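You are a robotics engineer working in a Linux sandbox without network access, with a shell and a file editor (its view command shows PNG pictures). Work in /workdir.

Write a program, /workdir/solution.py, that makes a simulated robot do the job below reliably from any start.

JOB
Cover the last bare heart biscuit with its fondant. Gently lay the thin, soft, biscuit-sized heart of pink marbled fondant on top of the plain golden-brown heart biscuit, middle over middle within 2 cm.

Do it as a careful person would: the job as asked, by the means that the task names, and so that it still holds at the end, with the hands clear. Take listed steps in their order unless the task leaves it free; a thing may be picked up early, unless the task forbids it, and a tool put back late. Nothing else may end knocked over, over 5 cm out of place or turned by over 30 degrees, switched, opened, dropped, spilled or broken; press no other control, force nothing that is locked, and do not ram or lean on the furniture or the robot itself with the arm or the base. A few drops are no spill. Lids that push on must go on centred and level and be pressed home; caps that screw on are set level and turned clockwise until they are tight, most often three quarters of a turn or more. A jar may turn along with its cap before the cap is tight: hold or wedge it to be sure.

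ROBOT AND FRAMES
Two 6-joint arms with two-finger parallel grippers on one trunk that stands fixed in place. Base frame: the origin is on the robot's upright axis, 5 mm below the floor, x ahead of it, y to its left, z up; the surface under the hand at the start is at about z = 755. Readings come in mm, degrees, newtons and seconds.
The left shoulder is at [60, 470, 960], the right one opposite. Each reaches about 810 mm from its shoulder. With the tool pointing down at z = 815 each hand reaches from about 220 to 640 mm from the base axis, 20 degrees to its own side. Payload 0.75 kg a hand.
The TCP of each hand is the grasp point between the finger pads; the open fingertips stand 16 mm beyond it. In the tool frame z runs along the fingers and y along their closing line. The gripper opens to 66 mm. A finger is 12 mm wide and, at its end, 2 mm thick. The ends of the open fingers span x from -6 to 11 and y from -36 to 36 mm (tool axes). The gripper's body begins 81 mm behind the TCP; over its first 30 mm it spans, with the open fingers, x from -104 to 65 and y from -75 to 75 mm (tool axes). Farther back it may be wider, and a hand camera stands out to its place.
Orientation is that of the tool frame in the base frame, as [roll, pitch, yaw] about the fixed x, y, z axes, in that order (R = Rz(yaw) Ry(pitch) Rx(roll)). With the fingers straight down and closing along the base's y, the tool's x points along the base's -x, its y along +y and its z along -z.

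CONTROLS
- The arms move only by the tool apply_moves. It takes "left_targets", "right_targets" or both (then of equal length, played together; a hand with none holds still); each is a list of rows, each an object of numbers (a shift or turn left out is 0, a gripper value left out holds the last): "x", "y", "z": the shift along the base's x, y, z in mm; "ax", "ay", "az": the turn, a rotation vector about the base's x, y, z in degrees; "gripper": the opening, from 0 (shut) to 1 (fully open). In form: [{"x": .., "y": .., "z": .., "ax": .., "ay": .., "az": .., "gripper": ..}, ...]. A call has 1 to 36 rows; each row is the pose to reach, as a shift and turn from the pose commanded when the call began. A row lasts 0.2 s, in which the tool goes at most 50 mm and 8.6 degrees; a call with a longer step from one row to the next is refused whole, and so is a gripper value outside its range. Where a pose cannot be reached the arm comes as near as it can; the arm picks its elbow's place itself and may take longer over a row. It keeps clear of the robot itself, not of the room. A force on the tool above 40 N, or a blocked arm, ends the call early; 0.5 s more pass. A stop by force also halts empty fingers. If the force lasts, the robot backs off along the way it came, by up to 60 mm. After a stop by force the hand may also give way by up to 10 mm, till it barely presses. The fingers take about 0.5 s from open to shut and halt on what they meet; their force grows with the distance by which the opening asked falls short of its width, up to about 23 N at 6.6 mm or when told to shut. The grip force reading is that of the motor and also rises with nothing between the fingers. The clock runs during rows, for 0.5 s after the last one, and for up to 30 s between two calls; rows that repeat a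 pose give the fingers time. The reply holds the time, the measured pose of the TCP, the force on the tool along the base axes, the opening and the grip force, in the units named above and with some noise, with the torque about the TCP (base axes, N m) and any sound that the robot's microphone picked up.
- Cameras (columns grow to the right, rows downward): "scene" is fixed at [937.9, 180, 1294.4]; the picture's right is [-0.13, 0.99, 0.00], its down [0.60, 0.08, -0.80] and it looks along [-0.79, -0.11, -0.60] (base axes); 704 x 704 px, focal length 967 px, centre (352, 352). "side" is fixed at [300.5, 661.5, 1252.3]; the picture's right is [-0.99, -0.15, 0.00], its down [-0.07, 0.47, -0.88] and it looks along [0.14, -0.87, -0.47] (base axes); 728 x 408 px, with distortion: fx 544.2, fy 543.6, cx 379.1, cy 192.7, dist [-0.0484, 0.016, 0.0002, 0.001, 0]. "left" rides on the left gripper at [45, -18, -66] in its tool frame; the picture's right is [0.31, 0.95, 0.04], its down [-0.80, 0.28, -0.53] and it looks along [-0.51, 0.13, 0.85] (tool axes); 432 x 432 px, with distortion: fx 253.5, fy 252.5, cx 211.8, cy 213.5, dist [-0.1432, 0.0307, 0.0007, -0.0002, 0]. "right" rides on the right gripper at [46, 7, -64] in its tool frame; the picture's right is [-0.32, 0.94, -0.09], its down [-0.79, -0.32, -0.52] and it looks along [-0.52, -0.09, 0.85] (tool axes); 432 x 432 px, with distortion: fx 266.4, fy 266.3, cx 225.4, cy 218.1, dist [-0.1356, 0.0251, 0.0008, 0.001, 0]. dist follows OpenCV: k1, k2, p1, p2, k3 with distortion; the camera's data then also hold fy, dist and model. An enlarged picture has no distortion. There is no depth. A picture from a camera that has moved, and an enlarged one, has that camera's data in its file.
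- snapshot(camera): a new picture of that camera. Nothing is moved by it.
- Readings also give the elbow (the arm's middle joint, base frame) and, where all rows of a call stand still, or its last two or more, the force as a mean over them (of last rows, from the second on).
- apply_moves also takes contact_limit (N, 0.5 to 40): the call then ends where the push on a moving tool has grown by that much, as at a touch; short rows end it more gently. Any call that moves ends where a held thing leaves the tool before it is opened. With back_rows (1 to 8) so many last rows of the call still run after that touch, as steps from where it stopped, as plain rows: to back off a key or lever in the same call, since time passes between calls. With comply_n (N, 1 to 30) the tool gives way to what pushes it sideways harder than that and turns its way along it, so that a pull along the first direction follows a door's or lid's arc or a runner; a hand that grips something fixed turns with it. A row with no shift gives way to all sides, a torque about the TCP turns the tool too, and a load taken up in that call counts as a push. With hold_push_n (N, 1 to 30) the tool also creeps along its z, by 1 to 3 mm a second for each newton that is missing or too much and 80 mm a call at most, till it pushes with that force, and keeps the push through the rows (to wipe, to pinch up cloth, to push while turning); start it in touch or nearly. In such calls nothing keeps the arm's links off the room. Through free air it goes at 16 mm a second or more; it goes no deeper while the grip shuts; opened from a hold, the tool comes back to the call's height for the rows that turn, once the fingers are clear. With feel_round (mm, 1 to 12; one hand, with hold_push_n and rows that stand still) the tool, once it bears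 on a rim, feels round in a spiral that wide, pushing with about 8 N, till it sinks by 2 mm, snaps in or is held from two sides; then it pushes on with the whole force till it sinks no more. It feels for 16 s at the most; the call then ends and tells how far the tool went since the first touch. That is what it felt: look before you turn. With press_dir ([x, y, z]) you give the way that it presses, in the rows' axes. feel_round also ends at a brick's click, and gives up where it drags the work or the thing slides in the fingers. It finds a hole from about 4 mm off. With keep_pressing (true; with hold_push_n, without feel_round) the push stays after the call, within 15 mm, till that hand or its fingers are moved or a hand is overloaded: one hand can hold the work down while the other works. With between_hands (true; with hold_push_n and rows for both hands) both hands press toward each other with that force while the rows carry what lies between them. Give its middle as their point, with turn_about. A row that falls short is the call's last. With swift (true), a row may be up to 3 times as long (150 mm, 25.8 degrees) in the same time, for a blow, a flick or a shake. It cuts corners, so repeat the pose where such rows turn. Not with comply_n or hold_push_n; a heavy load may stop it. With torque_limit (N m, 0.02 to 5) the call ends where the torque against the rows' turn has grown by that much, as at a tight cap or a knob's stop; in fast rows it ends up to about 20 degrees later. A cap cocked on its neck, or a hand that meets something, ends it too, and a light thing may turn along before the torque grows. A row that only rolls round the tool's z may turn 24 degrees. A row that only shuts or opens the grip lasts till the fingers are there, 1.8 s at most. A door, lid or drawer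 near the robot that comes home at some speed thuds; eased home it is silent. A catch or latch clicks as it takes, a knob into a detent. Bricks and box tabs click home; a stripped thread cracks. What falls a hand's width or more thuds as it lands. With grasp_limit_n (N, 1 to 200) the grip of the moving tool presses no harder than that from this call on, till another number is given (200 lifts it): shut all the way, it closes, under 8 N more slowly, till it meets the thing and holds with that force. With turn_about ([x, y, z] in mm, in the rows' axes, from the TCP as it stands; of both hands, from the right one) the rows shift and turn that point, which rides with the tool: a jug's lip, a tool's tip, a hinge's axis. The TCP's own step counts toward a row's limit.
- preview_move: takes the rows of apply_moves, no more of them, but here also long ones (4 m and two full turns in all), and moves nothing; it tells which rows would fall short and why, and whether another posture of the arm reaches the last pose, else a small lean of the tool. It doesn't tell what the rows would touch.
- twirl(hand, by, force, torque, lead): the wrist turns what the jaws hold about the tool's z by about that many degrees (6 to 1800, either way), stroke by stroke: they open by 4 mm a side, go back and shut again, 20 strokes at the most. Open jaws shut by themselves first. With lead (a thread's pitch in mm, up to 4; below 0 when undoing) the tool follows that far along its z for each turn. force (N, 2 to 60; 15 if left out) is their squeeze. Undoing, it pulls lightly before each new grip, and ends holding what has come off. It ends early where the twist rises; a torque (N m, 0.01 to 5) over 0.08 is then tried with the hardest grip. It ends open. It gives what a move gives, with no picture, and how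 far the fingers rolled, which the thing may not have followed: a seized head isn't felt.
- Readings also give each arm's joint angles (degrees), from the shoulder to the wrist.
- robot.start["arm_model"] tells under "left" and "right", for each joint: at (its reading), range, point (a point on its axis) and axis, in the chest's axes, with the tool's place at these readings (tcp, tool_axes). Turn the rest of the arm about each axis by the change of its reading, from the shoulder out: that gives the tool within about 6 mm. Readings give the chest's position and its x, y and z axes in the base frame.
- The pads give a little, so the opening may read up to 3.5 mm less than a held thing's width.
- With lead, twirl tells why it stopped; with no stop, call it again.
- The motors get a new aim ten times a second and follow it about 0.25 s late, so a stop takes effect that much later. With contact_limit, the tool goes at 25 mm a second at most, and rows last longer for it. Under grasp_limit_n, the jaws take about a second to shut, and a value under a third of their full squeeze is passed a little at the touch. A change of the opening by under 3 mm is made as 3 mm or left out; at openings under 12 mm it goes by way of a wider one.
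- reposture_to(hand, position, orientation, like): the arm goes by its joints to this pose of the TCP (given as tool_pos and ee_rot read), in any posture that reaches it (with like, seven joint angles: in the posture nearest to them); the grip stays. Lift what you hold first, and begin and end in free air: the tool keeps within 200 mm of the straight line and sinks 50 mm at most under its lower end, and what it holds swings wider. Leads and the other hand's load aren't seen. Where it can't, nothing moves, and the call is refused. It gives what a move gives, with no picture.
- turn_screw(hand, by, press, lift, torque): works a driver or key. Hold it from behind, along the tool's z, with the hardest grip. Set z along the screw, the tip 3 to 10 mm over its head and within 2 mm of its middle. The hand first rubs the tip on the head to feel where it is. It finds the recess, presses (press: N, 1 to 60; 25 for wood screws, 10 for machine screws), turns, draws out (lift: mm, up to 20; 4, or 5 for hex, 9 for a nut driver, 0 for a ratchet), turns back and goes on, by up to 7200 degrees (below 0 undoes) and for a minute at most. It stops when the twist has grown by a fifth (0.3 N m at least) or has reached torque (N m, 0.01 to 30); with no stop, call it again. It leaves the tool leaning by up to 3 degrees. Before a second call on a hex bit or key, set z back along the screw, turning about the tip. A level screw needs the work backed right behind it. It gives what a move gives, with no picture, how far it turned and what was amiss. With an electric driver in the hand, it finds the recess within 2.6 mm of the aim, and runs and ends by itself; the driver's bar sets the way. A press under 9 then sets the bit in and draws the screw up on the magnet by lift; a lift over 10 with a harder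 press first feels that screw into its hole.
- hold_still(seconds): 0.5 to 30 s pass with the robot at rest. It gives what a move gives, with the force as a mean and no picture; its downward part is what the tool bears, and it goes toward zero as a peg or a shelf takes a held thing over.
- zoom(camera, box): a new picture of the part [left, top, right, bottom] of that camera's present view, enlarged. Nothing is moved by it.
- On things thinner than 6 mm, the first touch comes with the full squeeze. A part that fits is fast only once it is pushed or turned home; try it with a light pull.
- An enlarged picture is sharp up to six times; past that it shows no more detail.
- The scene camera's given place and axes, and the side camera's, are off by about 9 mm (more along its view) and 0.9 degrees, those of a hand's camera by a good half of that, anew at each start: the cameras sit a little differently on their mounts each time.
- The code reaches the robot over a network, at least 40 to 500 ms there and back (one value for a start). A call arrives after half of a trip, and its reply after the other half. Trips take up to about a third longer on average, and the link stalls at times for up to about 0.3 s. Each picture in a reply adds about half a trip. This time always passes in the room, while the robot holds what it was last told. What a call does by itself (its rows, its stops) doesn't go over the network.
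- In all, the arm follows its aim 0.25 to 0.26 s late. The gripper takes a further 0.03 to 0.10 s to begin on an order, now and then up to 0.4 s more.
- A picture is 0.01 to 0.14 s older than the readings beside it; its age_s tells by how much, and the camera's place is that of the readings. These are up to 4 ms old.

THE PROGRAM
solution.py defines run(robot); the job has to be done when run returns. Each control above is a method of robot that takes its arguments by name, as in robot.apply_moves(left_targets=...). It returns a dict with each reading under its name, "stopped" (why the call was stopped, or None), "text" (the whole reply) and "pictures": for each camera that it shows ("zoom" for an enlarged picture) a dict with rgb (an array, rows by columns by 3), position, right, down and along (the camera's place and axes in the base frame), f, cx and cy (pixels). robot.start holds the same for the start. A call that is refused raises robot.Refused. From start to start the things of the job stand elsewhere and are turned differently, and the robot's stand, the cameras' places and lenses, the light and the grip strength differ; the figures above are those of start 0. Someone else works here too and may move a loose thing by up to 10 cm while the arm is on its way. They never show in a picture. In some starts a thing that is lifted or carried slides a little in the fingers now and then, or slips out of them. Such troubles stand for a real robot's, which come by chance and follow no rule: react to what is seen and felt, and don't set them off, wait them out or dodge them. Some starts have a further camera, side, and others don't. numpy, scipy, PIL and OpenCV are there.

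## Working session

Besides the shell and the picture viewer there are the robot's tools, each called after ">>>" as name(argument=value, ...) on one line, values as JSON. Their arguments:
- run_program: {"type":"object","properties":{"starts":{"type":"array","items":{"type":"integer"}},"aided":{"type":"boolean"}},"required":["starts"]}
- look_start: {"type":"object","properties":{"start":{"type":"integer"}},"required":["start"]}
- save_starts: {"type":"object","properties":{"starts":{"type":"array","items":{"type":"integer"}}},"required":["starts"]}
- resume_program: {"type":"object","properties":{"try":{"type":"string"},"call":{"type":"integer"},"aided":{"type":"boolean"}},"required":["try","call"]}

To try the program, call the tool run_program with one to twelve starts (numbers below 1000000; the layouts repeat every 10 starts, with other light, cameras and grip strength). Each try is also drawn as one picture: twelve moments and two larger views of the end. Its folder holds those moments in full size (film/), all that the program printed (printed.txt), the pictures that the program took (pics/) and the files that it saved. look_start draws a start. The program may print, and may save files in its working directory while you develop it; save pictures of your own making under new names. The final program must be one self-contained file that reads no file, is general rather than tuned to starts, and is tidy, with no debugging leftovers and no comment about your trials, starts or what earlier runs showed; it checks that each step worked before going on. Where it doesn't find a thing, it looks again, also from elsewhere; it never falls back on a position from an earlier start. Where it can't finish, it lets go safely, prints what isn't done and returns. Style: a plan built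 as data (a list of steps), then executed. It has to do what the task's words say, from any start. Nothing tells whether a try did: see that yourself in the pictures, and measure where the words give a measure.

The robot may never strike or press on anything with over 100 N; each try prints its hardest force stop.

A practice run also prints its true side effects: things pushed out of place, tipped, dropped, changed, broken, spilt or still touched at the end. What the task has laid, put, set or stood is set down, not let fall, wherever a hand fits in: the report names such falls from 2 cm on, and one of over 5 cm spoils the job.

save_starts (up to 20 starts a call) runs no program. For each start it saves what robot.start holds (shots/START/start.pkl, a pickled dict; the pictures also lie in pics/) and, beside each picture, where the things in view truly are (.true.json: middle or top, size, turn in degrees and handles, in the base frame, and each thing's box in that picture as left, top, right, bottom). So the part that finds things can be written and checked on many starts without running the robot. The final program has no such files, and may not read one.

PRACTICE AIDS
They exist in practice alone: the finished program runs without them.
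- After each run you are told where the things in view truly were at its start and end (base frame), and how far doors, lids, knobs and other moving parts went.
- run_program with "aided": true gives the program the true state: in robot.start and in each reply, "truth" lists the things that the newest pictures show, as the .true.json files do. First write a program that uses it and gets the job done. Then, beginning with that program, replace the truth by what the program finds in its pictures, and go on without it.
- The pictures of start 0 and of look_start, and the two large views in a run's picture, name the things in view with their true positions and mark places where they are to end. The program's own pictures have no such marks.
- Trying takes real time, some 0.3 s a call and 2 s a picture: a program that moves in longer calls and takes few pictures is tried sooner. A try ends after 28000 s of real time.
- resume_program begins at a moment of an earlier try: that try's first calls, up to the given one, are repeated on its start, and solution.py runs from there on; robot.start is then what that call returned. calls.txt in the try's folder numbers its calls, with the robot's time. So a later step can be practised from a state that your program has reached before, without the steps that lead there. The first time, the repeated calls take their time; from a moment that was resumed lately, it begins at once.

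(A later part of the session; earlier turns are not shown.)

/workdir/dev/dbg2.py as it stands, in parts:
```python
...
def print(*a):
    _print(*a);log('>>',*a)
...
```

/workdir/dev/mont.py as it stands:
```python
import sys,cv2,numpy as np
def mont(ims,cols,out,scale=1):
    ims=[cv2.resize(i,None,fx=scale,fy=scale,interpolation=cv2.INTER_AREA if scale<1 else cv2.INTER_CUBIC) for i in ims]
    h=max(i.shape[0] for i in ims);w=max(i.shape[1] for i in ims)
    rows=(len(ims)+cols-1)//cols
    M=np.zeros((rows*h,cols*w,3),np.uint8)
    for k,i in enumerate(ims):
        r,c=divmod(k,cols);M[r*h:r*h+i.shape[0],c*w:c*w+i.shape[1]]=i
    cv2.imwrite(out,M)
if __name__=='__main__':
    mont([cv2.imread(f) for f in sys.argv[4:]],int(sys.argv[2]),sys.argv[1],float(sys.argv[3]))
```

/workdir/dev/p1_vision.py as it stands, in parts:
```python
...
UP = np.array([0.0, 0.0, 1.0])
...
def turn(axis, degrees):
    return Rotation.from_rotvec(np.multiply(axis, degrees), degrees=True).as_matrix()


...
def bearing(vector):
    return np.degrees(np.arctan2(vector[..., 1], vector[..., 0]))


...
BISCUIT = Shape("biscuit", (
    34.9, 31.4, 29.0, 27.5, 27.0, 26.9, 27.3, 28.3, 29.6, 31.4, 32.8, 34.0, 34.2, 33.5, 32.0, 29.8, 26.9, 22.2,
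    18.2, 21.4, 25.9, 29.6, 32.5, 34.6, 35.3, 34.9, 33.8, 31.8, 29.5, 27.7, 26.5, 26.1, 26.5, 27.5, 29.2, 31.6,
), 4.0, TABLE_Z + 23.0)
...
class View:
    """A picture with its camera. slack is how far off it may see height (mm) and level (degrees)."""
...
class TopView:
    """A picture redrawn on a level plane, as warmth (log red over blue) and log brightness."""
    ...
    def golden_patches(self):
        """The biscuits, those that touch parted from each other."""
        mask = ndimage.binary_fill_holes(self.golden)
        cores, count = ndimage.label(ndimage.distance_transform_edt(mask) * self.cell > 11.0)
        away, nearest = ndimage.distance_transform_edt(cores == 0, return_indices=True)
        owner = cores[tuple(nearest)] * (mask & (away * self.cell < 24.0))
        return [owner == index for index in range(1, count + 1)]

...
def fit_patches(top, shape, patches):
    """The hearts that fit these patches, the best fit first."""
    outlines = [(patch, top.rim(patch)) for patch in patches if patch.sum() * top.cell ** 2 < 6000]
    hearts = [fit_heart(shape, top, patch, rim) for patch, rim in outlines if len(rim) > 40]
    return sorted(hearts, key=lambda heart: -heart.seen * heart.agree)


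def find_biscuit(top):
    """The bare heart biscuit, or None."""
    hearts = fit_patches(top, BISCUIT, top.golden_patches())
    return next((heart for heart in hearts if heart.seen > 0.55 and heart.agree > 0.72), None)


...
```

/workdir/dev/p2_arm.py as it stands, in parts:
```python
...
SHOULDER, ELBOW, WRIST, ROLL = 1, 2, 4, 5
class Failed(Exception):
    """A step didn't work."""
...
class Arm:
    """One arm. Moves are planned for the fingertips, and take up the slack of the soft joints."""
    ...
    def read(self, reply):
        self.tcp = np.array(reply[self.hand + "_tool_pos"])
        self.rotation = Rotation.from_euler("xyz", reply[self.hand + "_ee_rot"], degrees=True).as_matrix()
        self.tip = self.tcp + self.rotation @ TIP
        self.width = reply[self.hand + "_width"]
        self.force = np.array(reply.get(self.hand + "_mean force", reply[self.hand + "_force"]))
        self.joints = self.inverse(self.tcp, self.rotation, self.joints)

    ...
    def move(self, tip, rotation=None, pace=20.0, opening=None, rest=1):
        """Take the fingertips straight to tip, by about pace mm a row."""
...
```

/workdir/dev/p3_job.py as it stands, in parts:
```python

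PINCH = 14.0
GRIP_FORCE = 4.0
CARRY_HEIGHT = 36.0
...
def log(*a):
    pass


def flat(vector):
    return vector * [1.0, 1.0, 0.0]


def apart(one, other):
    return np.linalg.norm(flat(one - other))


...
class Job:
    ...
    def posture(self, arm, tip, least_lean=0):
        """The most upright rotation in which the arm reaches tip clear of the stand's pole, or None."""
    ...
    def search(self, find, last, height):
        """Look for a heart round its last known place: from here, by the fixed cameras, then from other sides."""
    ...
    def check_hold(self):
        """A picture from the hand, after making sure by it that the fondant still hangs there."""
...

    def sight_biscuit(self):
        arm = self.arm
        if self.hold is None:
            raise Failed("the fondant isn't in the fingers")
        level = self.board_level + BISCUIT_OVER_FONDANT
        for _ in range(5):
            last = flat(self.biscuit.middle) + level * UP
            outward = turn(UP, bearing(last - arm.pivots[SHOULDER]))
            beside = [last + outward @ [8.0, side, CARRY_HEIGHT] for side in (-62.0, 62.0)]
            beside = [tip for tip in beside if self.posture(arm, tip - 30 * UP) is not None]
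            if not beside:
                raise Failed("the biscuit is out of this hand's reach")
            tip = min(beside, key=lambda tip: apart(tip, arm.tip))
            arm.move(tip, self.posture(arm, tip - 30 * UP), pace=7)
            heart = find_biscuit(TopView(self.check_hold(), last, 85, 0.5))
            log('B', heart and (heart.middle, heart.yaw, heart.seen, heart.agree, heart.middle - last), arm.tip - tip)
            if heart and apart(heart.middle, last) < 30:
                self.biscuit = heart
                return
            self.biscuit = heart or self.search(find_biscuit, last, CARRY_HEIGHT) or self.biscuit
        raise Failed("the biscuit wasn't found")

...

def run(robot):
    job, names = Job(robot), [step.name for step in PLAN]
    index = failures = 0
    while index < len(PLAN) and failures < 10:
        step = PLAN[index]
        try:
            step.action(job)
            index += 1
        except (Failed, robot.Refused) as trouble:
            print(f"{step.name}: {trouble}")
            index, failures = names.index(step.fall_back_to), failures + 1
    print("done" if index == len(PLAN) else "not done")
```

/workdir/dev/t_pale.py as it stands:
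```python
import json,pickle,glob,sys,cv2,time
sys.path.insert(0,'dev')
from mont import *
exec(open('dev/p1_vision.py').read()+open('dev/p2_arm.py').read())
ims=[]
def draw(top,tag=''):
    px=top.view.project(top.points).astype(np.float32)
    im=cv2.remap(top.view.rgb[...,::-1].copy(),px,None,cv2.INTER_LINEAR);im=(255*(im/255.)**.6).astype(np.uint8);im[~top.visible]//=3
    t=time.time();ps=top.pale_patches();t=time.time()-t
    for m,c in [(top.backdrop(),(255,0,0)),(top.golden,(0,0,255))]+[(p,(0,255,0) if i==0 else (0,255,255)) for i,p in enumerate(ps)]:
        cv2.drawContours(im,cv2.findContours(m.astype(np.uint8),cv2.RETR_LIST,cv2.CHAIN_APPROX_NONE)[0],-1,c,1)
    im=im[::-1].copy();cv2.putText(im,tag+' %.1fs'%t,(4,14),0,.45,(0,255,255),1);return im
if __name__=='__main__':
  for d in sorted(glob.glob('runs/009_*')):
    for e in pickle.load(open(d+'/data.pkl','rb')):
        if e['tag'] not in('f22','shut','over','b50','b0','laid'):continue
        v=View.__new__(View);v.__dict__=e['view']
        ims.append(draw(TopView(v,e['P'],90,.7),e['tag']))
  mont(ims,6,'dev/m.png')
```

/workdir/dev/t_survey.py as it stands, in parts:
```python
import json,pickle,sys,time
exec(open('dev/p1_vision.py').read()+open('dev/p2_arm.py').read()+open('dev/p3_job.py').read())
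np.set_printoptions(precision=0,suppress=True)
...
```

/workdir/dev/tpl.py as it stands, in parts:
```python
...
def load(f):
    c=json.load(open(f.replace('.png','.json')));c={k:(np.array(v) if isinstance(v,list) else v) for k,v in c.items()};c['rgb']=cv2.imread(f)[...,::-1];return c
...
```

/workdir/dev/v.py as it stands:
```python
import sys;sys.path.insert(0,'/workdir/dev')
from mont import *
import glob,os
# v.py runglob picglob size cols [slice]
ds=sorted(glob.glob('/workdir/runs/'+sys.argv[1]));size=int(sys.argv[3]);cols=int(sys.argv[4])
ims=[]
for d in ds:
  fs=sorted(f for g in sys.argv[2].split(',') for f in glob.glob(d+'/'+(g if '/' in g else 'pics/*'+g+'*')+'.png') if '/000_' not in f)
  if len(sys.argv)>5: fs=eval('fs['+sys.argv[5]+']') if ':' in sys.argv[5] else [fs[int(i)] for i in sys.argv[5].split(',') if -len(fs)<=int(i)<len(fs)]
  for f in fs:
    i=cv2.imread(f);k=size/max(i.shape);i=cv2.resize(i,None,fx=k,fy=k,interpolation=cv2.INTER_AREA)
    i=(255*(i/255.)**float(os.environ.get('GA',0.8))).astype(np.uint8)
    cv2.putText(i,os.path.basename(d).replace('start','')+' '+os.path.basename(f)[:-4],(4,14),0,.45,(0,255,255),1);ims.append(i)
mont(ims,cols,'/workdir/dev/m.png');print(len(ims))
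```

>>> run_program(starts=[4,5,7,18], aided=true)

```text
start 4: the program ran to its end; ended at 134 s after 83 calls; force stops 0; side effects: none; picture: runs/010_start4/film.png
truly, at the start (base frame, mm): fondant heart middle [581.0, 9.0, 756.0]; plain heart biscuit middle [500.0, 38.0, 769.0], turned 18.0 degrees; teddy bear biscuit middle [444.0, 175.0, 769.0], turned 96.0 degrees; water pot middle [323.0, 214.0, 764.0], turned 94.0 degrees; cooling rack middle [467.0, 115.0, 757.0], turned 49.0 degrees; teddy bear biscuit middle [490.0, 134.0, 769.0], turned 96.0 degrees; teddy bear biscuit middle [483.0, 224.0, 769.0], turned 96.0 degrees; phone stand arm middle [447.0, -267.0, 1179.0], turned to 0.0 degrees (shut 0.0, open 170.0); teddy bear biscuit middle [532.0, 181.0, 769.0], turned 96.0 degrees; phone stand middle [458.0, -186.0, 957.0], turned 20.0 degrees; water brush middle [466.0, 354.0, 752.0], turned 4.0 degrees; teddy bear biscuit middle [613.0, 185.0, 769.0], turned 96.0 degrees; stitching wheel middle [315.0, -112.0, 753.0], turned -66.0 degrees; toothed wheel middle [287.0, -47.0, 752.0], turned to -0.0 degrees (shut 0.0, open 360.0); lustre dust pot middle [546.0, 419.0, 753.0], turned 116.0 degrees; dusting brush middle [637.0, 364.0, 752.0], turned 120.0 degrees
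truly, at the end (base frame, mm): fondant heart middle [497.0, 31.0, 773.0]; plain heart biscuit middle [500.0, 38.0, 769.0], turned 18.0 degrees; teddy bear biscuit middle [490.0, 134.0, 769.0], turned 96.0 degrees; cooling rack middle [467.0, 115.0, 757.0], turned 49.0 degrees; teddy bear biscuit middle [444.0, 175.0, 769.0], turned 96.0 degrees; teddy bear biscuit middle [532.0, 181.0, 769.0], turned 96.0 degrees; teddy bear biscuit middle [483.0, 224.0, 769.0], turned 96.0 degrees; teddy bear biscuit middle [613.0, 185.0, 769.0], turned 96.0 degrees; water pot middle [323.0, 214.0, 764.0], turned 94.0 degrees; phone stand arm middle [447.0, -267.0, 1179.0], turned to 0.0 degrees (shut 0.0, open 170.0); fondant board middle [655.0, -25.0, 751.0], turned 33.0 degrees; toothed wheel middle [287.0, -47.0, 752.0], turned to -0.0 degrees (shut 0.0, open 360.0); phone stand middle [458.0, -186.0, 957.0], turned 20.0 degrees; stitching wheel middle [315.0, -112.0, 753.0], turned -66.0 degrees; water brush middle [466.0, 354.0, 752.0], turned 4.0 degrees; lustre dust pot middle [546.0, 419.0, 753.0], turned 116.0 degrees
truly, parts that move: phone stand arm turns from 0 (shut) to 170 (open) degrees: 0 at the start, 0 to 0 on the way, 0 at the end; toothed wheel turns from 0 (shut) to 360 (open) degrees: -0 at the start, -0 to -0 on the way, -0 at the end
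lift the fondant: the fondant isn't in the fingers
done

start 5: the program ran to its end; ended at 108 s after 115 calls; force stops 0; side effects: none; picture: runs/010_start5/film.png
truly, at the start (base frame, mm): fondant heart middle [599.0, -34.0, 759.0]; plain heart biscuit middle [566.0, 29.0, 772.0], turned 96.0 degrees; phone stand middle [457.0, -215.0, 978.0], turned 30.0 degrees; water pot middle [400.0, 183.0, 767.0], turned 85.0 degrees; stitching wheel middle [313.0, -92.0, 755.0], turned -95.0 degrees; teddy bear biscuit middle [493.0, 153.0, 772.0], turned 85.0 degrees; toothed wheel middle [320.0, -21.0, 754.0], turned to -0.0 degrees (shut 0.0, open 360.0); cooling rack middle [505.0, 90.0, 760.0], turned 39.0 degrees; phone stand arm middle [462.0, -304.0, 1219.0], turned to 0.0 degrees (shut 0.0, open 170.0); teddy bear biscuit middle [531.0, 104.0, 772.0], turned 85.0 degrees; teddy bear biscuit middle [540.0, 194.0, 772.0], turned 85.0 degrees; fondant smoother middle [492.0, -384.0, 775.0], turned 103.0 degrees; teddy bear biscuit middle [581.0, 143.0, 772.0], turned 85.0 degrees; phone clamp middle [464.0, -413.0, 1212.0], slid to -0.0 (shut 0.0, open 27.0); ball tool middle [571.0, -367.0, 756.0], turned 93.0 degrees; water brush middle [508.0, 329.0, 755.0], turned 25.0 degrees
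truly, at the end (base frame, mm): fondant heart middle [633.0, -22.0, 759.0]; plain heart biscuit middle [566.0, 29.0, 772.0], turned 96.0 degrees; fondant board middle [665.0, -81.0, 754.0], turned 23.0 degrees; cooling rack middle [505.0, 90.0, 760.0], turned 39.0 degrees; teddy bear biscuit middle [531.0, 104.0, 772.0], turned 85.0 degrees; phone stand middle [457.0, -215.0, 978.0], turned 30.0 degrees; teddy bear biscuit middle [581.0, 143.0, 772.0], turned 85.0 degrees; teddy bear biscuit middle [662.0, 132.0, 772.0], turned 85.0 degrees; teddy bear biscuit middle [493.0, 153.0, 772.0], turned 85.0 degrees; teddy bear biscuit middle [540.0, 194.0, 772.0], turned 85.0 degrees; toothed wheel middle [320.0, -21.0, 754.0], turned to -0.0 degrees (shut 0.0, open 360.0); teddy bear cutter middle [681.0, -278.0, 759.0], turned 100.0 degrees; stitching wheel middle [313.0, -92.0, 755.0], turned -95.0 degrees; water pot middle [400.0, 183.0, 767.0], turned 85.0 degrees; heart cutter middle [772.0, -244.0, 761.0], turned 101.0 degrees; ball tool middle [571.0, -367.0, 756.0], turned 93.0 degrees
truly, parts that move: toothed wheel turns from 0 (shut) to 360 (open) degrees: -0 at the start, -0 to -0 on the way, -0 at the end; phone stand arm turns from 0 (shut) to 170 (open) degrees: 0 at the start, 0 to 0 on the way, 0 at the end; phone clamp slides from 0 (shut) to 27 (open) mm: -0 at the start, -0 to -0 on the way, -0 at the end
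sight the biscuit: the biscuit wasn't found
choose a hand: neither hand reaches both hearts
solution.py:258: RuntimeWarning: invalid value encountered in divide
  outward = along[:, ::-1] * [-1, 1] / np.linalg.norm(along, axis=1, keepdims=True)
sight the fondant: the fondant is out of this hand's reach
choose a hand: neither hand reaches both hearts
choose a hand: neither hand reaches both hearts
choose a hand: neither hand reaches both hearts
choose a hand: neither hand reaches both hearts
choose a hand: neither hand reaches both hearts
choose a hand: neither hand reaches both hearts
choose a hand: neither hand reaches both hearts
not done

start 7: the program ran to its end; ended at 361 s after 266 calls; force stops 0; side effects: none; picture: runs/010_start7/film.png
truly, at the start (base frame, mm): fondant heart middle [585.0, -33.0, 753.0]; plain heart biscuit middle [491.0, -16.0, 766.0], turned 53.0 degrees; phone stand middle [427.0, -245.0, 960.0], turned -1.0 degrees; phone stand arm middle [388.0, -320.0, 1188.0], turned to 0.0 degrees (shut 0.0, open 170.0); stitching wheel middle [299.0, -76.0, 749.0], turned -81.0 degrees; water pot middle [378.0, 176.0, 761.0], turned 88.0 degrees; teddy bear biscuit middle [472.0, 150.0, 766.0], turned 88.0 degrees; toothed wheel middle [288.0, -6.0, 748.0], turned to -0.0 degrees (shut 0.0, open 360.0); phone clamp middle [336.0, -408.0, 1181.0], slid to -0.0 (shut 0.0, open 25.0); cooling rack middle [487.0, 87.0, 754.0], turned 41.0 degrees; teddy bear biscuit middle [512.0, 103.0, 766.0], turned 88.0 degrees; teddy bear biscuit middle [517.0, 193.0, 766.0], turned 88.0 degrees; teddy bear biscuit middle [560.0, 143.0, 766.0], turned 88.0 degrees; water brush middle [519.0, 339.0, 749.0], turned 33.0 degrees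; fondant smoother middle [494.0, -402.0, 769.0], turned 64.0 degrees; teddy bear biscuit middle [641.0, 136.0, 766.0], turned 88.0 degrees
truly, at the end (base frame, mm): fondant heart middle [477.0, -11.0, 771.0]; plain heart biscuit middle [487.0, -12.0, 766.0], turned 52.0 degrees; cooling rack middle [487.0, 88.0, 754.0], turned 41.0 degrees; teddy bear biscuit middle [512.0, 103.0, 766.0], turned 88.0 degrees; stitching wheel middle [299.0, -76.0, 749.0], turned -81.0 degrees; phone stand middle [427.0, -245.0, 960.0], turned -1.0 degrees; toothed wheel middle [288.0, -6.0, 748.0], turned to -0.0 degrees (shut 0.0, open 360.0); teddy bear biscuit middle [472.0, 150.0, 766.0], turned 88.0 degrees; teddy bear biscuit middle [560.0, 143.0, 766.0], turned 88.0 degrees; water pot middle [378.0, 176.0, 761.0], turned 88.0 degrees; fondant board middle [654.0, -77.0, 748.0], turned 25.0 degrees; teddy bear biscuit middle [517.0, 193.0, 766.0], turned 88.0 degrees; teddy bear biscuit middle [641.0, 136.0, 766.0], turned 88.0 degrees; teddy bear cutter middle [675.0, -268.0, 753.0], turned 58.0 degrees; phone stand arm middle [388.0, -320.0, 1188.0], turned to 0.0 degrees (shut 0.0, open 170.0); water brush middle [519.0, 339.0, 749.0], turned 33.0 degrees
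truly, parts that move: phone stand arm turns from 0 (shut) to 170 (open) degrees: 0 at the start, 0 to 0 on the way, 0 at the end; toothed wheel turns from 0 (shut) to 360 (open) degrees: -0 at the start, -0 to -0 on the way, -0 at the end; phone clamp slides from 0 (shut) to 25 (open) mm: -0 at the start, -0 to -0 on the way, -0 at the end
lift the fondant: the fondant isn't in the fingers
lift the fondant: the fondant isn't in the fingers
lift the fondant: the fondant isn't in the fingers
lift the fondant: the fondant isn't in the fingers
inspect the result: the fondant isn't middle over middle on the biscuit
sight the biscuit: the fondant isn't in the fingers
done

start 18: the program ran to its end; ended at 87 s after 68 calls; force stops 2, the hardest at 40 N; side effects: none; picture: runs/010_start18/film.png
truly, at the start (base frame, mm): fondant heart middle [556.0, 62.0, 754.0]; plain heart biscuit middle [428.0, 24.0, 767.0], turned 164.0 degrees; phone stand middle [401.0, -162.0, 972.0], turned 24.0 degrees; stitching wheel middle [275.0, -43.0, 750.0], turned -92.0 degrees; toothed wheel middle [278.0, 29.0, 749.0], turned to -0.0 degrees (shut 0.0, open 360.0); teddy bear biscuit middle [419.0, 228.0, 767.0], turned 95.0 degrees; cooling rack middle [442.0, 168.0, 755.0], turned 49.0 degrees; water pot middle [316.0, 269.0, 762.0], turned 106.0 degrees; teddy bear biscuit middle [465.0, 187.0, 767.0], turned 95.0 degrees; teddy bear biscuit middle [458.0, 277.0, 767.0], turned 95.0 degrees; teddy bear biscuit middle [507.0, 234.0, 767.0], turned 95.0 degrees; fondant smoother middle [521.0, -299.0, 770.0], turned 87.0 degrees; ball tool middle [591.0, -253.0, 751.0], turned 95.0 degrees; teddy bear biscuit middle [589.0, 238.0, 767.0], turned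 95.0 degrees; water brush middle [402.0, 405.0, 750.0], turned 55.0 degrees; fondant board middle [630.0, 28.0, 749.0], turned 33.0 degrees
truly, at the end (base frame, mm): fondant heart middle [430.0, 17.0, 771.0]; plain heart biscuit middle [428.0, 24.0, 767.0], turned 164.0 degrees; toothed wheel middle [278.0, 29.0, 749.0], turned to -0.0 degrees (shut 0.0, open 360.0); phone stand middle [401.0, -162.0, 972.0], turned 24.0 degrees; cooling rack middle [442.0, 168.0, 755.0], turned 49.0 degrees; stitching wheel middle [275.0, -43.0, 750.0], turned -92.0 degrees; teddy bear biscuit middle [465.0, 187.0, 767.0], turned 95.0 degrees; teddy bear biscuit middle [419.0, 228.0, 767.0], turned 95.0 degrees; teddy bear biscuit middle [507.0, 234.0, 767.0], turned 95.0 degrees; fondant board middle [630.0, 28.0, 749.0], turned 33.0 degrees; water pot middle [316.0, 269.0, 762.0], turned 106.0 degrees; teddy bear biscuit middle [458.0, 277.0, 767.0], turned 95.0 degrees; teddy bear biscuit middle [589.0, 238.0, 767.0], turned 95.0 degrees; ball tool middle [591.0, -253.0, 751.0], turned 95.0 degrees; fondant smoother middle [521.0, -299.0, 770.0], turned 87.0 degrees; teddy bear cutter middle [704.0, -164.0, 754.0], turned 107.0 degrees
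truly, parts that move: toothed wheel turns from 0 (shut) to 360 (open) degrees: -0 at the start, -0 to -0 on the way, -0 at the end
pinch the fondant: a move was stopped: stopped in row 5 (left hand): the force on the tool passed its limit at 40 N (the readings are from after the stop); the commanded pose is now the measured one
pinch the fondant: a move was stopped: stopped in row 6 (left hand): the force on the tool passed its limit at 40 N (the readings are from after the stop); the commanded pose is now the measured one
done
```

```bash
cd /workdir; cat > dev/l.py <<'E'
import sys,glob,re
# compact log: l.py runglob [keep-regex]
for d in sorted(glob.glob('/workdir/runs/'+sys.argv[1])):
    print('==',d.split('/')[-1]);L=open(d+'/log.txt').read().splitlines();t=[]
    for l in L+['']:
        if l.startswith('   t'): t.append(l.split());continue
        if t:
            o='touch '+' '.join('%s/%s'%(x[1],x[5]) for x in t[-7:])+' n=%d trail %s'%(len(t),t[-1][3]);t=[]
            if len(sys.argv)<3 or re.search(sys.argv[2],o):print(o)
        if l and (len(sys.argv)<3 or re.search(sys.argv[2],l)):print(l[:150].replace('.0 ',' '))
E
python3 dev/l.py '010_start[45]';python3 dev/l.py '010_start18'; python3 dev/l.py 010_start7 'touch|pinched|lifted|RES|>>|roll|track|down|open'
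```

```text
== 010_start4
survey [452 -188 762.0] [586.4 16.2 743.4] [507.2 47 757.0]
left (34 10)
right (50 28)
left (34 10)
F [581.8 6.7 759.1] -175.7 0.83 1.00 2497.5
F [582.4 7.7 759.0] -175.7 0.92 1.00 2552.8
F [582.3 8.2 759.0] -175.7 0.94 1.00 2566.2
touch 4.1/5.1 3.4/4.8 2.4/5.5 2.0/6.2 1.9/6.1 1.4/7.0 1.0/7.3 n=11 trail 6.3
pinched 3 [-3.7 1.6 0.0] 0.00 lean 35.2 twist 135.5
SPY lifted TRUE ((578 10 757.0) 760 756.0)(500 38 769.0) tip [588.2 5.4 814.2]
holds 1.00
>> lift the fondant: the fondant isn't in the fingers
left (36 10)
right (44 28)
left (36 10)
F [577.6 8.8 760.0] -172.2 0.78 0.93 2634.8
F [576.9 9 760.0] -172.5 0.81 0.92 2568.2
F [577 9.3 760.0] -172.7 0.81 0.93 2543.8
touch 2.2/4.6 2.3/4.9 1.2/5.8 0.9/5.6 0.3/6.5 0.1/6.5 -0.4/7.7 n=11 trail 6.2
pinched -6 [0.7 0.6 0.0] 0.00 lean 31.9 twist 138.7
SPY lifted TRUE ((580 8 804.0) 815 790.0)(500 38 769.0) tip [579.9 6.1 817.1]
holds 0.19
holds 0.16
B ([499.3 41.4 773.3] -60.9 0.56 0.98 [-7.9 -5.5 -1.2]) [1 0.8 4.2]
roll -123 lean 10 left -0.01 [4.2 -10.8 36.9]
SPY rolled TRUE ((504 28 792.0) 810 780.0)(500 38 769.0) tip [503.5 30.6 810.2]
holds 0.00
track [2.2 -2.2 0.0] 0.01
touch 6.8/3.8 5.9/4.1 2.7/3.6 2.8/4.2 2.1/4.1 2.0/4.4 1.7/5.4 n=7 trail 3.5
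SPY down [-0 -1.9 4.2] TRUE ((501 30 773.0) 776 773.0)(500 38 769.0) tip [502.4 36.9 777.5]
SPY open TRUE ((497 31 773.0) 775 773.0)(500 38 769.0) tip [504.4 37.3 777.2]
RESULT miss 10.8 [-4.2 -9.9 2.5] shift [-0.8 0 0.0] 0.01 yaw 137.5 agree 0.58 area 2707.5
>> done
== 010_start5
survey [468 -216 762.0] [607.6 -42.5 754.7] [575.2 22.4 769.9]
left (None 28)
right (42 38)
right (42 38)
F [596.3 -26.9 762.3] 177.4 0.92 1.00 2747.8
F [597.9 -28.9 761.9] 177.1 0.92 1.00 2641.0
F [597.8 -29.5 761.8] 176.7 0.94 1.00 2663.0
touch 1.9/5.3 1.5/6.1 0.9/4.3 0.3/3.7 0.3/5.1 0.3/5.3 0.4/6.6 n=12 trail 6.0
pinched 15 [-3.6 -2.7 0.0] 0.00 lean 37.1 twist 67.3
SPY lifted TRUE ((606 -22 801.0) 822 787.0)(566 29 772.0) tip [602.1 -26.6 814.0]
holds 0.40
holds 0.46
B None [0.4 0.2 1.7]
search None (432 432 3) None
search None (704 704 3) None
search None (408 728 3) [569.6 27.7 773.5]
holds 0.33
B None [-0.1 -0.8 -1.5]
search None (432 432 3) None
search None (704 704 3) None
search None (408 728 3) [569.5 28.1 773.5]
holds 0.17
B None [1.4 0.1 1.6]
search None (432 432 3) None
search None (704 704 3) None
search None (408 728 3) [572.9 28.5 775.9]
holds 0.34
B None [-2.5 -0.5 -1.4]
search None (432 432 3) None
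search None (704 704 3) None
search None (408 728 3) [572.6 28.5 775.9]
holds 0.13
B None [2.4 -0.3 1.6]
search None (432 432 3) None
search None (704 704 3) None
search None (408 728 3) [569.5 27.6 773.1]
>> sight the biscuit: the biscuit wasn't found
touch -2.4/9.0 -2.2/8.0 -3.6/9.4 -3.7/7.7 -3.8/6.6 -3.9/6.3 -5.5/10.4 n=27 trail 5.1
SPY open TRUE ((635 -19 759.0) 762 759.0)(566 29 772.0) tip [629 -7.3 763.0]
left (None 26)
right (None 40)
right (None 40)
>> choose a hand: neither hand reaches both hearts
survey [472 -220 762.0] [626.1 -9 761.8] [575.1 30.2 776.7]
left (None 26)
right (52 40)
right (52 40)
search None (432 432 3) None
search None (704 704 3) [650.7 -35.9 767.9]
F [643.8 -32.5 762.2] 20.3 0.61 0.86 2156.0
>> sight the fondant: the fondant is out of this hand's reach
left (None 26)
right (None 40)
right (None 40)
>> choose a hand: neither hand reaches both hearts
survey [472 -212 762.0] [643.8 -32.5 762.2] [575.1 30.2 776.7]
left (None 26)
right (None 40)
right (None 40)
>> choose a hand: neither hand reaches both hearts
survey [472 -212 762.0] [643.8 -32.5 761.9] [575.1 30.2 776.7]
left (None 26)
right (None 40)
right (None 40)
>> choose a hand: neither hand reaches both hearts
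survey [472 -212 762.0] [643.8 -32.5 761.9] [575.1 30.2 776.7]
left (None 26)
right (None 40)
right (None 40)
>> choose a hand: neither hand reaches both hearts
survey [472 -212 762.0] [643.8 -32.5 761.9] [575.1 30.2 776.7]
left (None 26)
right (None 40)
right (None 40)
>> choose a hand: neither hand reaches both hearts
survey [472 -212 762.0] [643.8 -32.5 761.9] [575.1 30.2 776.7]
left (None 26)
right (None 40)
right (None 40)
>> choose a hand: neither hand reaches both hearts
survey [472 -212 762.0] [643.8 -32.5 761.9] [575.1 30.2 776.7]
left (None 26)
right (None 40)
right (None 40)
>> choose a hand: neither hand reaches both hearts
>> not done
== 010_start18
survey [392 -132 762.0] [536 70.1 755.4] [405.4 29.4 772.3]
left (12 0)
right (None 10)
left (12 0)
F [553 61.1 756.4] -176 0.83 1.00 2357.8
F [555.3 63 755.9] -175.7 0.81 1.00 2486.5
F [555.5 63.5 756.1] -175.8 0.81 1.00 2517.8
>> pinch the fondant: a move was stopped: stopped in row 5 (left hand): the force on the tool passed its limit at 40 N (the readings are from after th
left (16 0)
right (None 10)
left (16 0)
F [554 62.2 756.2] -175.9 0.78 1.00 2508.2
F [555 63 755.8] -175.9 0.81 1.00 2483.8
F [555.4 63.3 756.1] -175.8 0.81 1.00 2515.2
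>> pinch the fondant: a move was stopped: stopped in row 6 (left hand): the force on the tool passed its limit at 40 N (the readings are from after th
left (16 0)
right (None 10)
left (16 0)
F [553.5 62.2 756.5] -175.9 0.89 1.00 2503.8
F [555 63 756.0] -175.8 0.89 1.00 2482.8
F [555.2 63.3 756.2] -175.9 0.81 1.00 2514.5
touch 0.2/4.6 -1.0/5.1 -1.0/5.8 -1.0/6.7 -1.1/6.7 -1.9/9.3 n=6 trail 3.5
pinched -3 [2.5 -0.9 0.0] 0.50 lean 15.9 twist 133.4
SPY lifted TRUE ((554 63 793.0) 802 782.0)(428 24 767.0) tip [550.2 64.7 800.3]
holds 0.13
holds 0.00
B ([421.1 23.6 770.2] 85.4 0.86 0.99 [15.8 -5.8 1.4]) [2.4 -0 5.2]
roll 84 lean 0.00 left -0.18 [8.9 -1.7 39.2]
SPY rolled TRUE ((431 16 797.0) 809 786.0)(428 24 767.0) tip [430 22 809.4]
holds 0.00
track [3.8 0 0.0] 0.01
touch 5.4/4.2 5.4/4.2 3.9/4.0 2.7/4.0 2.6/4.8 1.5/4.7 0.5/5.2 n=9 trail 3.2
SPY down [2.5 -1.5 3.0] TRUE ((428 19 771.0) 774 771.0)(428 24 767.0) tip [428.5 24.5 773.2]
SPY open TRUE ((430 17 771.0) 774 771.0)(428 24 767.0) tip [429 24.3 772.4]
RESULT miss 7.6 [4.6 -6.1 2.5] shift [-1.5 -0.8 0.0] 0.00 yaw -5.6 agree 0.82 area 2577.8
>> done
== 010_start7
touch 3.3/6.2 2.5/6.8 2.3/7.4 1.5/7.5 1.5/6.6 1.0/7.8 0.7/8.3 n=9 trail 4.9
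pinched -6 [-4.3 -1.7 0.0] 0.00 lean 33.3 twist 70.9
SPY lifted TRUE ((584 -33 753.0) 755 753.0)(491 -16 766.0) tip [594.3 -33.1 806.1]
>> lift the fondant: the fondant isn't in the fingers
touch 2.5/5.5 1.7/5.9 0.5/6.1 0.2/6.5 -0.0/7.5 -0.3/8.3 -0.8/8.7 n=15 trail 5.1
pinched -3 [-4.5 -2 0.0] 0.00 lean 33 twist 67.2
SPY lifted TRUE ((591 -17 758.0) 808 750.0)(491 -16 766.0) tip [590.7 -33.7 804.5]
>> lift the fondant: the fondant isn't in the fingers
touch 0.0/6.6 0.6/5.7 0.6/6.0 -0.5/6.7 -0.7/7.6 -0.8/7.6 -1.8/9.1 n=15 trail 4.9
pinched 0.00 [-1.8 -1.5 0.0] 0.00 lean 36.6 twist 5.7
SPY lifted TRUE ((590 -19 753.0) 762 753.0)(491 -16 766.0) tip [593.3 -21 803.3]
>> lift the fondant: the fondant isn't in the fingers
touch -0.4/6.0 -0.5/6.2 -1.0/7.2 -1.4/8.3 -1.8/8.0 -2.1/8.9 -2.0/8.1 n=17 trail 5.0
pinched 0.00 [-0.4 -2.5 0.0] 0.40 lean 35 twist 5.6
SPY lifted TRUE ((589 -18 753.0) 762 752.0)(491 -16 766.0) tip [591.3 -21.5 801.4]
>> lift the fondant: the fondant isn't in the fingers
touch 0.5/5.1 0.4/5.3 -0.7/5.7 -1.3/6.6 -1.3/6.3 -2.0/8.2 -2.2/8.7 n=14 trail 4.2
pinched 3 [3.4 -1.1 0.0] 0.00 lean 34.6 twist -5.4
SPY lifted TRUE ((593 -22 797.0) 824 791.0)(491 -16 766.0) tip [589.9 -24.6 803.6]
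roll 154.1 lean 12 left 0.06 [5.2 10.7 37.6]
SPY rolled TRUE ((478 -8 775.0) 795 764.0)(490 -13 766.0) tip [497.8 -9.3 796.6]
track [-1.5 4.5 0.0] 0.01
touch 6.1/5.7 6.1/6.4 6.0/7.8 5.6/8.9 n=4 trail 3.5
SPY down [-0.8 -1.1 8.1] TRUE ((477 -8 773.0) 791 763.0)(490 -13 766.0) tip [493.5 -15.1 767.2]
SPY open TRUE ((471 -5 773.0) 790 763.0)(487 -12 766.0) tip [496.9 -15.3 767.9]
RESULT miss 19 [-18.8 2.8 2.5] shift [-1.5 -2.2 0.0] 0.00 yaw -57.3 agree 0.57 area 2956.5
>> inspect the result: the fondant isn't middle over middle on the biscuit
touch 5.6/4.0 5.7/4.3 4.2/4.6 3.7/4.2 1.2/4.0 1.2/4.5 1.3/4.8 n=11 trail 5.4
pinched -18 [0.8 -0.9 0.0] 0.00 lean 9.9 twist 147.9
SPY lifted TRUE ((468 -3 773.0) 789 763.0)(487 -12 766.0) tip [473.1 -15.1 800.4]
>> sight the biscuit: the fondant isn't in the fingers
touch 2.1/5.0 1.2/5.1 -0.3/5.0 -1.1/5.0 -2.3/5.8 -2.3/6.3 -2.2/7.0 n=19 trail 5.1
pinched 0 [-3.4 -2.4 0.0] 0.00 lean 10.9 twist 142.0
SPY lifted TRUE ((470 1.00 797.0) 809 783.0)(487 -12 766.0) tip [477.6 -8.2 803.5]
roll -62.9 lean 14 left 0.48 [7.7 -0.7 40.4]
SPY rolled TRUE ((497 -12 794.0) 810 771.0)(487 -12 766.0) tip [500.7 -14.8 804.0]
track [-3 -1.5 0.0] 0.00
touch 5.0/4.6 4.1/4.6 3.5/4.8 3.0/5.1 2.2/5.1 2.1/5.8 1.8/6.2 n=7 trail 4.1
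SPY down [0.4 -0.5 4.3] TRUE ((479 -12 770.0) 772 770.0)(487 -12 766.0) tip [490 -12 767.9]
SPY open TRUE ((477 -11 770.0) 772 770.0)(487 -12 766.0) tip [496 -8.6 769.1]
RESULT miss 8.9 [-8.7 -1.7 2.5] shift [0.8 -1.5 0.0] 0.00 yaw -15.9 agree 0.34 area 2718.5
>> done
```

```bash
cd /workdir; python3 dev/v.py '010_start[457]' 'zoom' 260 6
```

```text
23
```

View /workdir/dev/m.png

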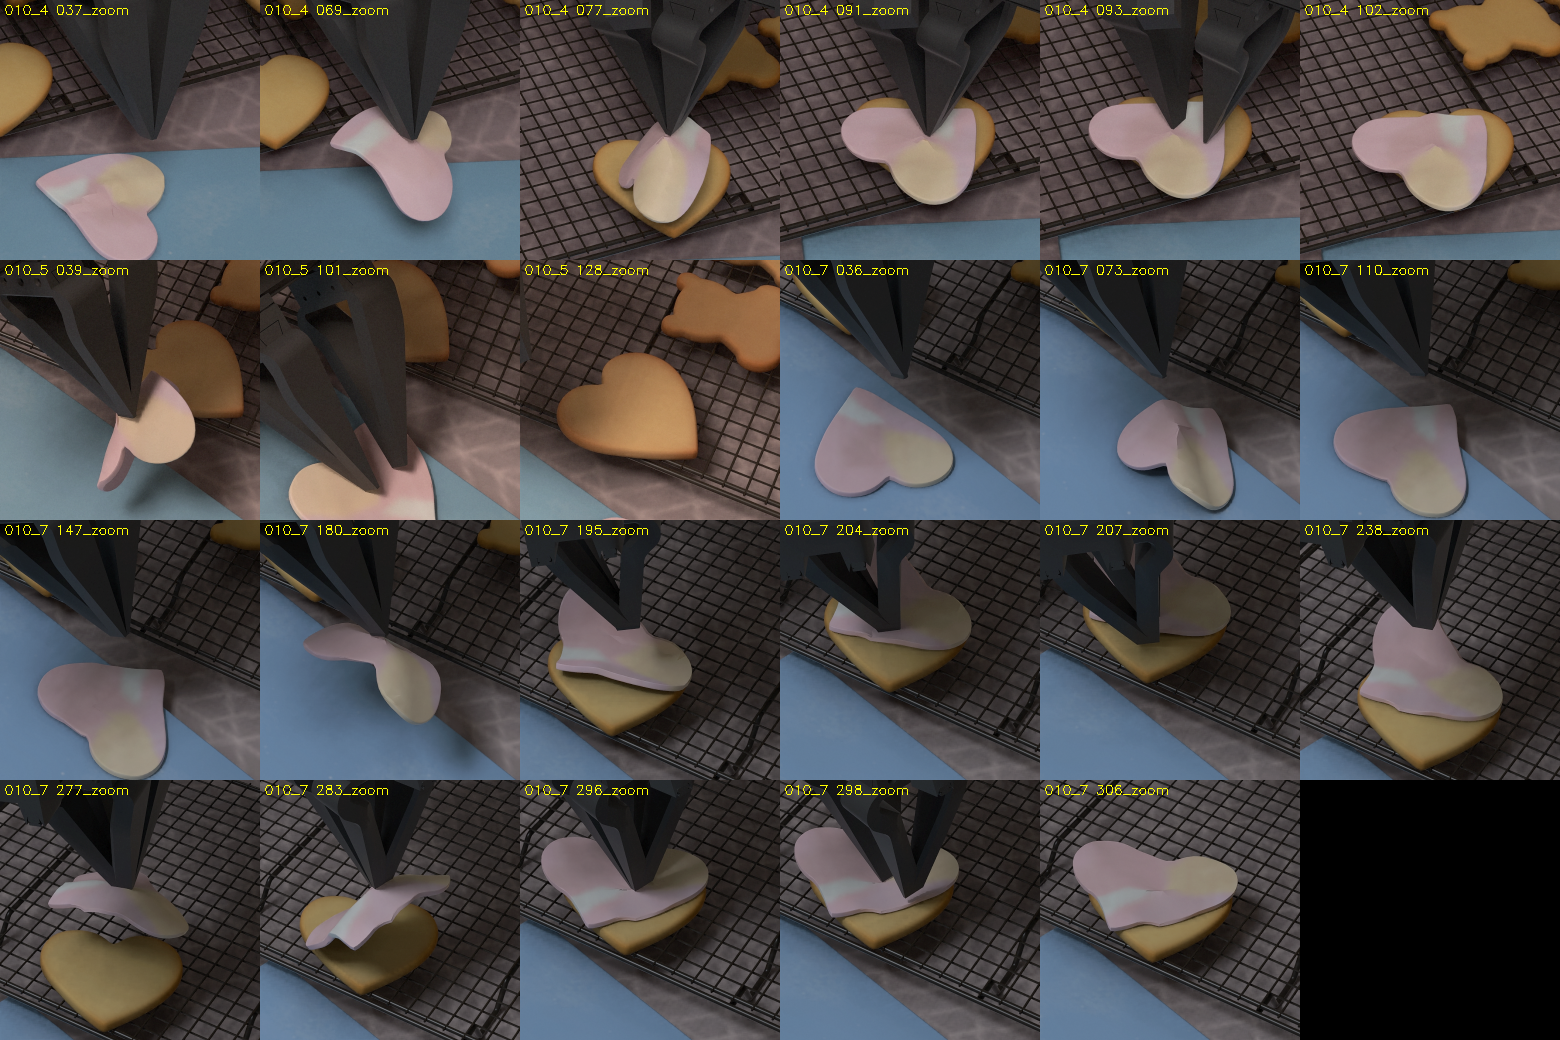

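```bash
cd /workdir; cat > dev/t_v.py <<'E'
import sys;sys.path.insert(0,'dev')
from t_pale import *
ims=[]
for d in sorted(glob.glob('runs/'+sys.argv[1])):
    es=[e for e in pickle.load(open(d+'/data.pkl','rb')) if e['tag'] in sys.argv[2].split(',')]
    for e in eval('es['+sys.argv[3]+']'):
        v=View.__new__(View);v.__dict__=e['view'];P=e['F'] if e['tag'] in('sight_fondant','pinch') else e['B'][0]
        top=TopView(v,P,90,.7);hs=fit_patches(top,BISCUIT,top.golden_patches())
        if len(sys.argv)>4: ims.append(cv2.resize((255*(v.rgb[...,::-1]/255.)**.6).astype(np.uint8),(258,258)))
        ims.append(draw(top,d[-2:]+' '+e['tag'][:7]+(' %.2f %.2f'%(hs[0].seen,hs[0].agree) if hs else '')))
mont(ims,6,'dev/m.png')
E
python3 dev/t_v.py '010_start[457]' check_hold 0:3 raw
```

```text
(no output)
```

View /workdir/dev/m.png

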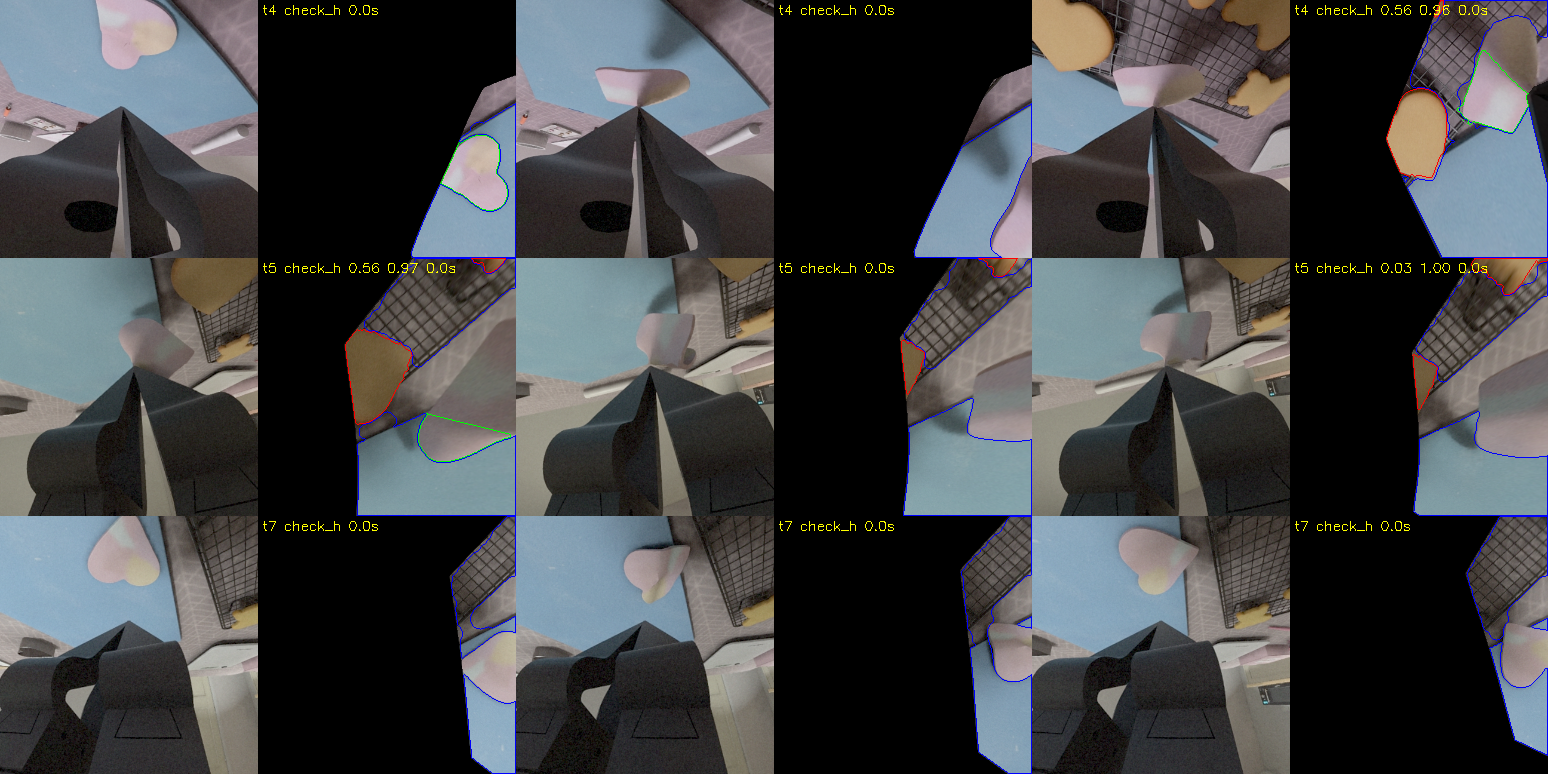

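```bash
cd /workdir; python3 - <<'E'
p='dev/p3_job.py';s=open(p).read()
a=s.index("            outward = turn(UP, bearing(last - arm.pivots[SHOULDER]))");b=s.index("            heart = find_biscuit(TopView(self.check_hold()")
s=s[:a]+'''            poses = [pose for side in (-62.0, 62.0) if (pose := self.beside(last, side))]
            if not poses:
                raise Failed("the biscuit is out of this hand's reach")
            tip, rotation = min(poses, key=lambda pose: apart(pose[0], arm.tip))
            arm.move(tip, rotation, pace=7)
'''+s[b:]
s=s.replace('''    def sight_biscuit(self):''','''    def beside(self, place, side):
        """A pose from which the hand's camera sees place next to the hanging fondant, or None."""
        tip, rotation = place, None
        for _ in range(3):
            rotation = self.posture(self.arm, flat(tip) + (place[2] + 25) * UP)
            if rotation is None:
                return None
            tip = place + rotation @ [8.0, side, 0.0]
            tip = tip + rotation[:, 2] * (place[2] + CARRY_HEIGHT - tip[2]) / rotation[2, 2]
        return tip, rotation

    def sight_biscuit(self):''')
s=s.replace("PINCH = 14.0","PINCH = 24.0").replace("failures < 10","failures < 4")
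open(p,'w').write(s)
p='dev/dbg2.py';s=open(p).read()
s=s.replace("def run(robot):",'''_play=Arm.play
def _p(self,aims,*a,**k):
    try:_play(self,aims,*a,**k)
    finally: open('moves.txt','a').write(' '.join(map(_fmt,[self.hand[0],[f.name for f in traceback.extract_stack()][-3],len(aims),self.tip,'F',self.force,np.linalg.norm(self.force),'q',self.joints[1:5],'lag',(self.aim-self.joints)[1:5],''.join('-0+'[int(d)+1] for d in self.drive),self.width]))+'\\n')
Arm.play=_p
def run(robot):''')
open(p,'w').write(s)
E
cat dev/p1_vision.py dev/p2_arm.py dev/p3_job.py dev/dbg2.py > solution.py
```

```text
(no output)
```

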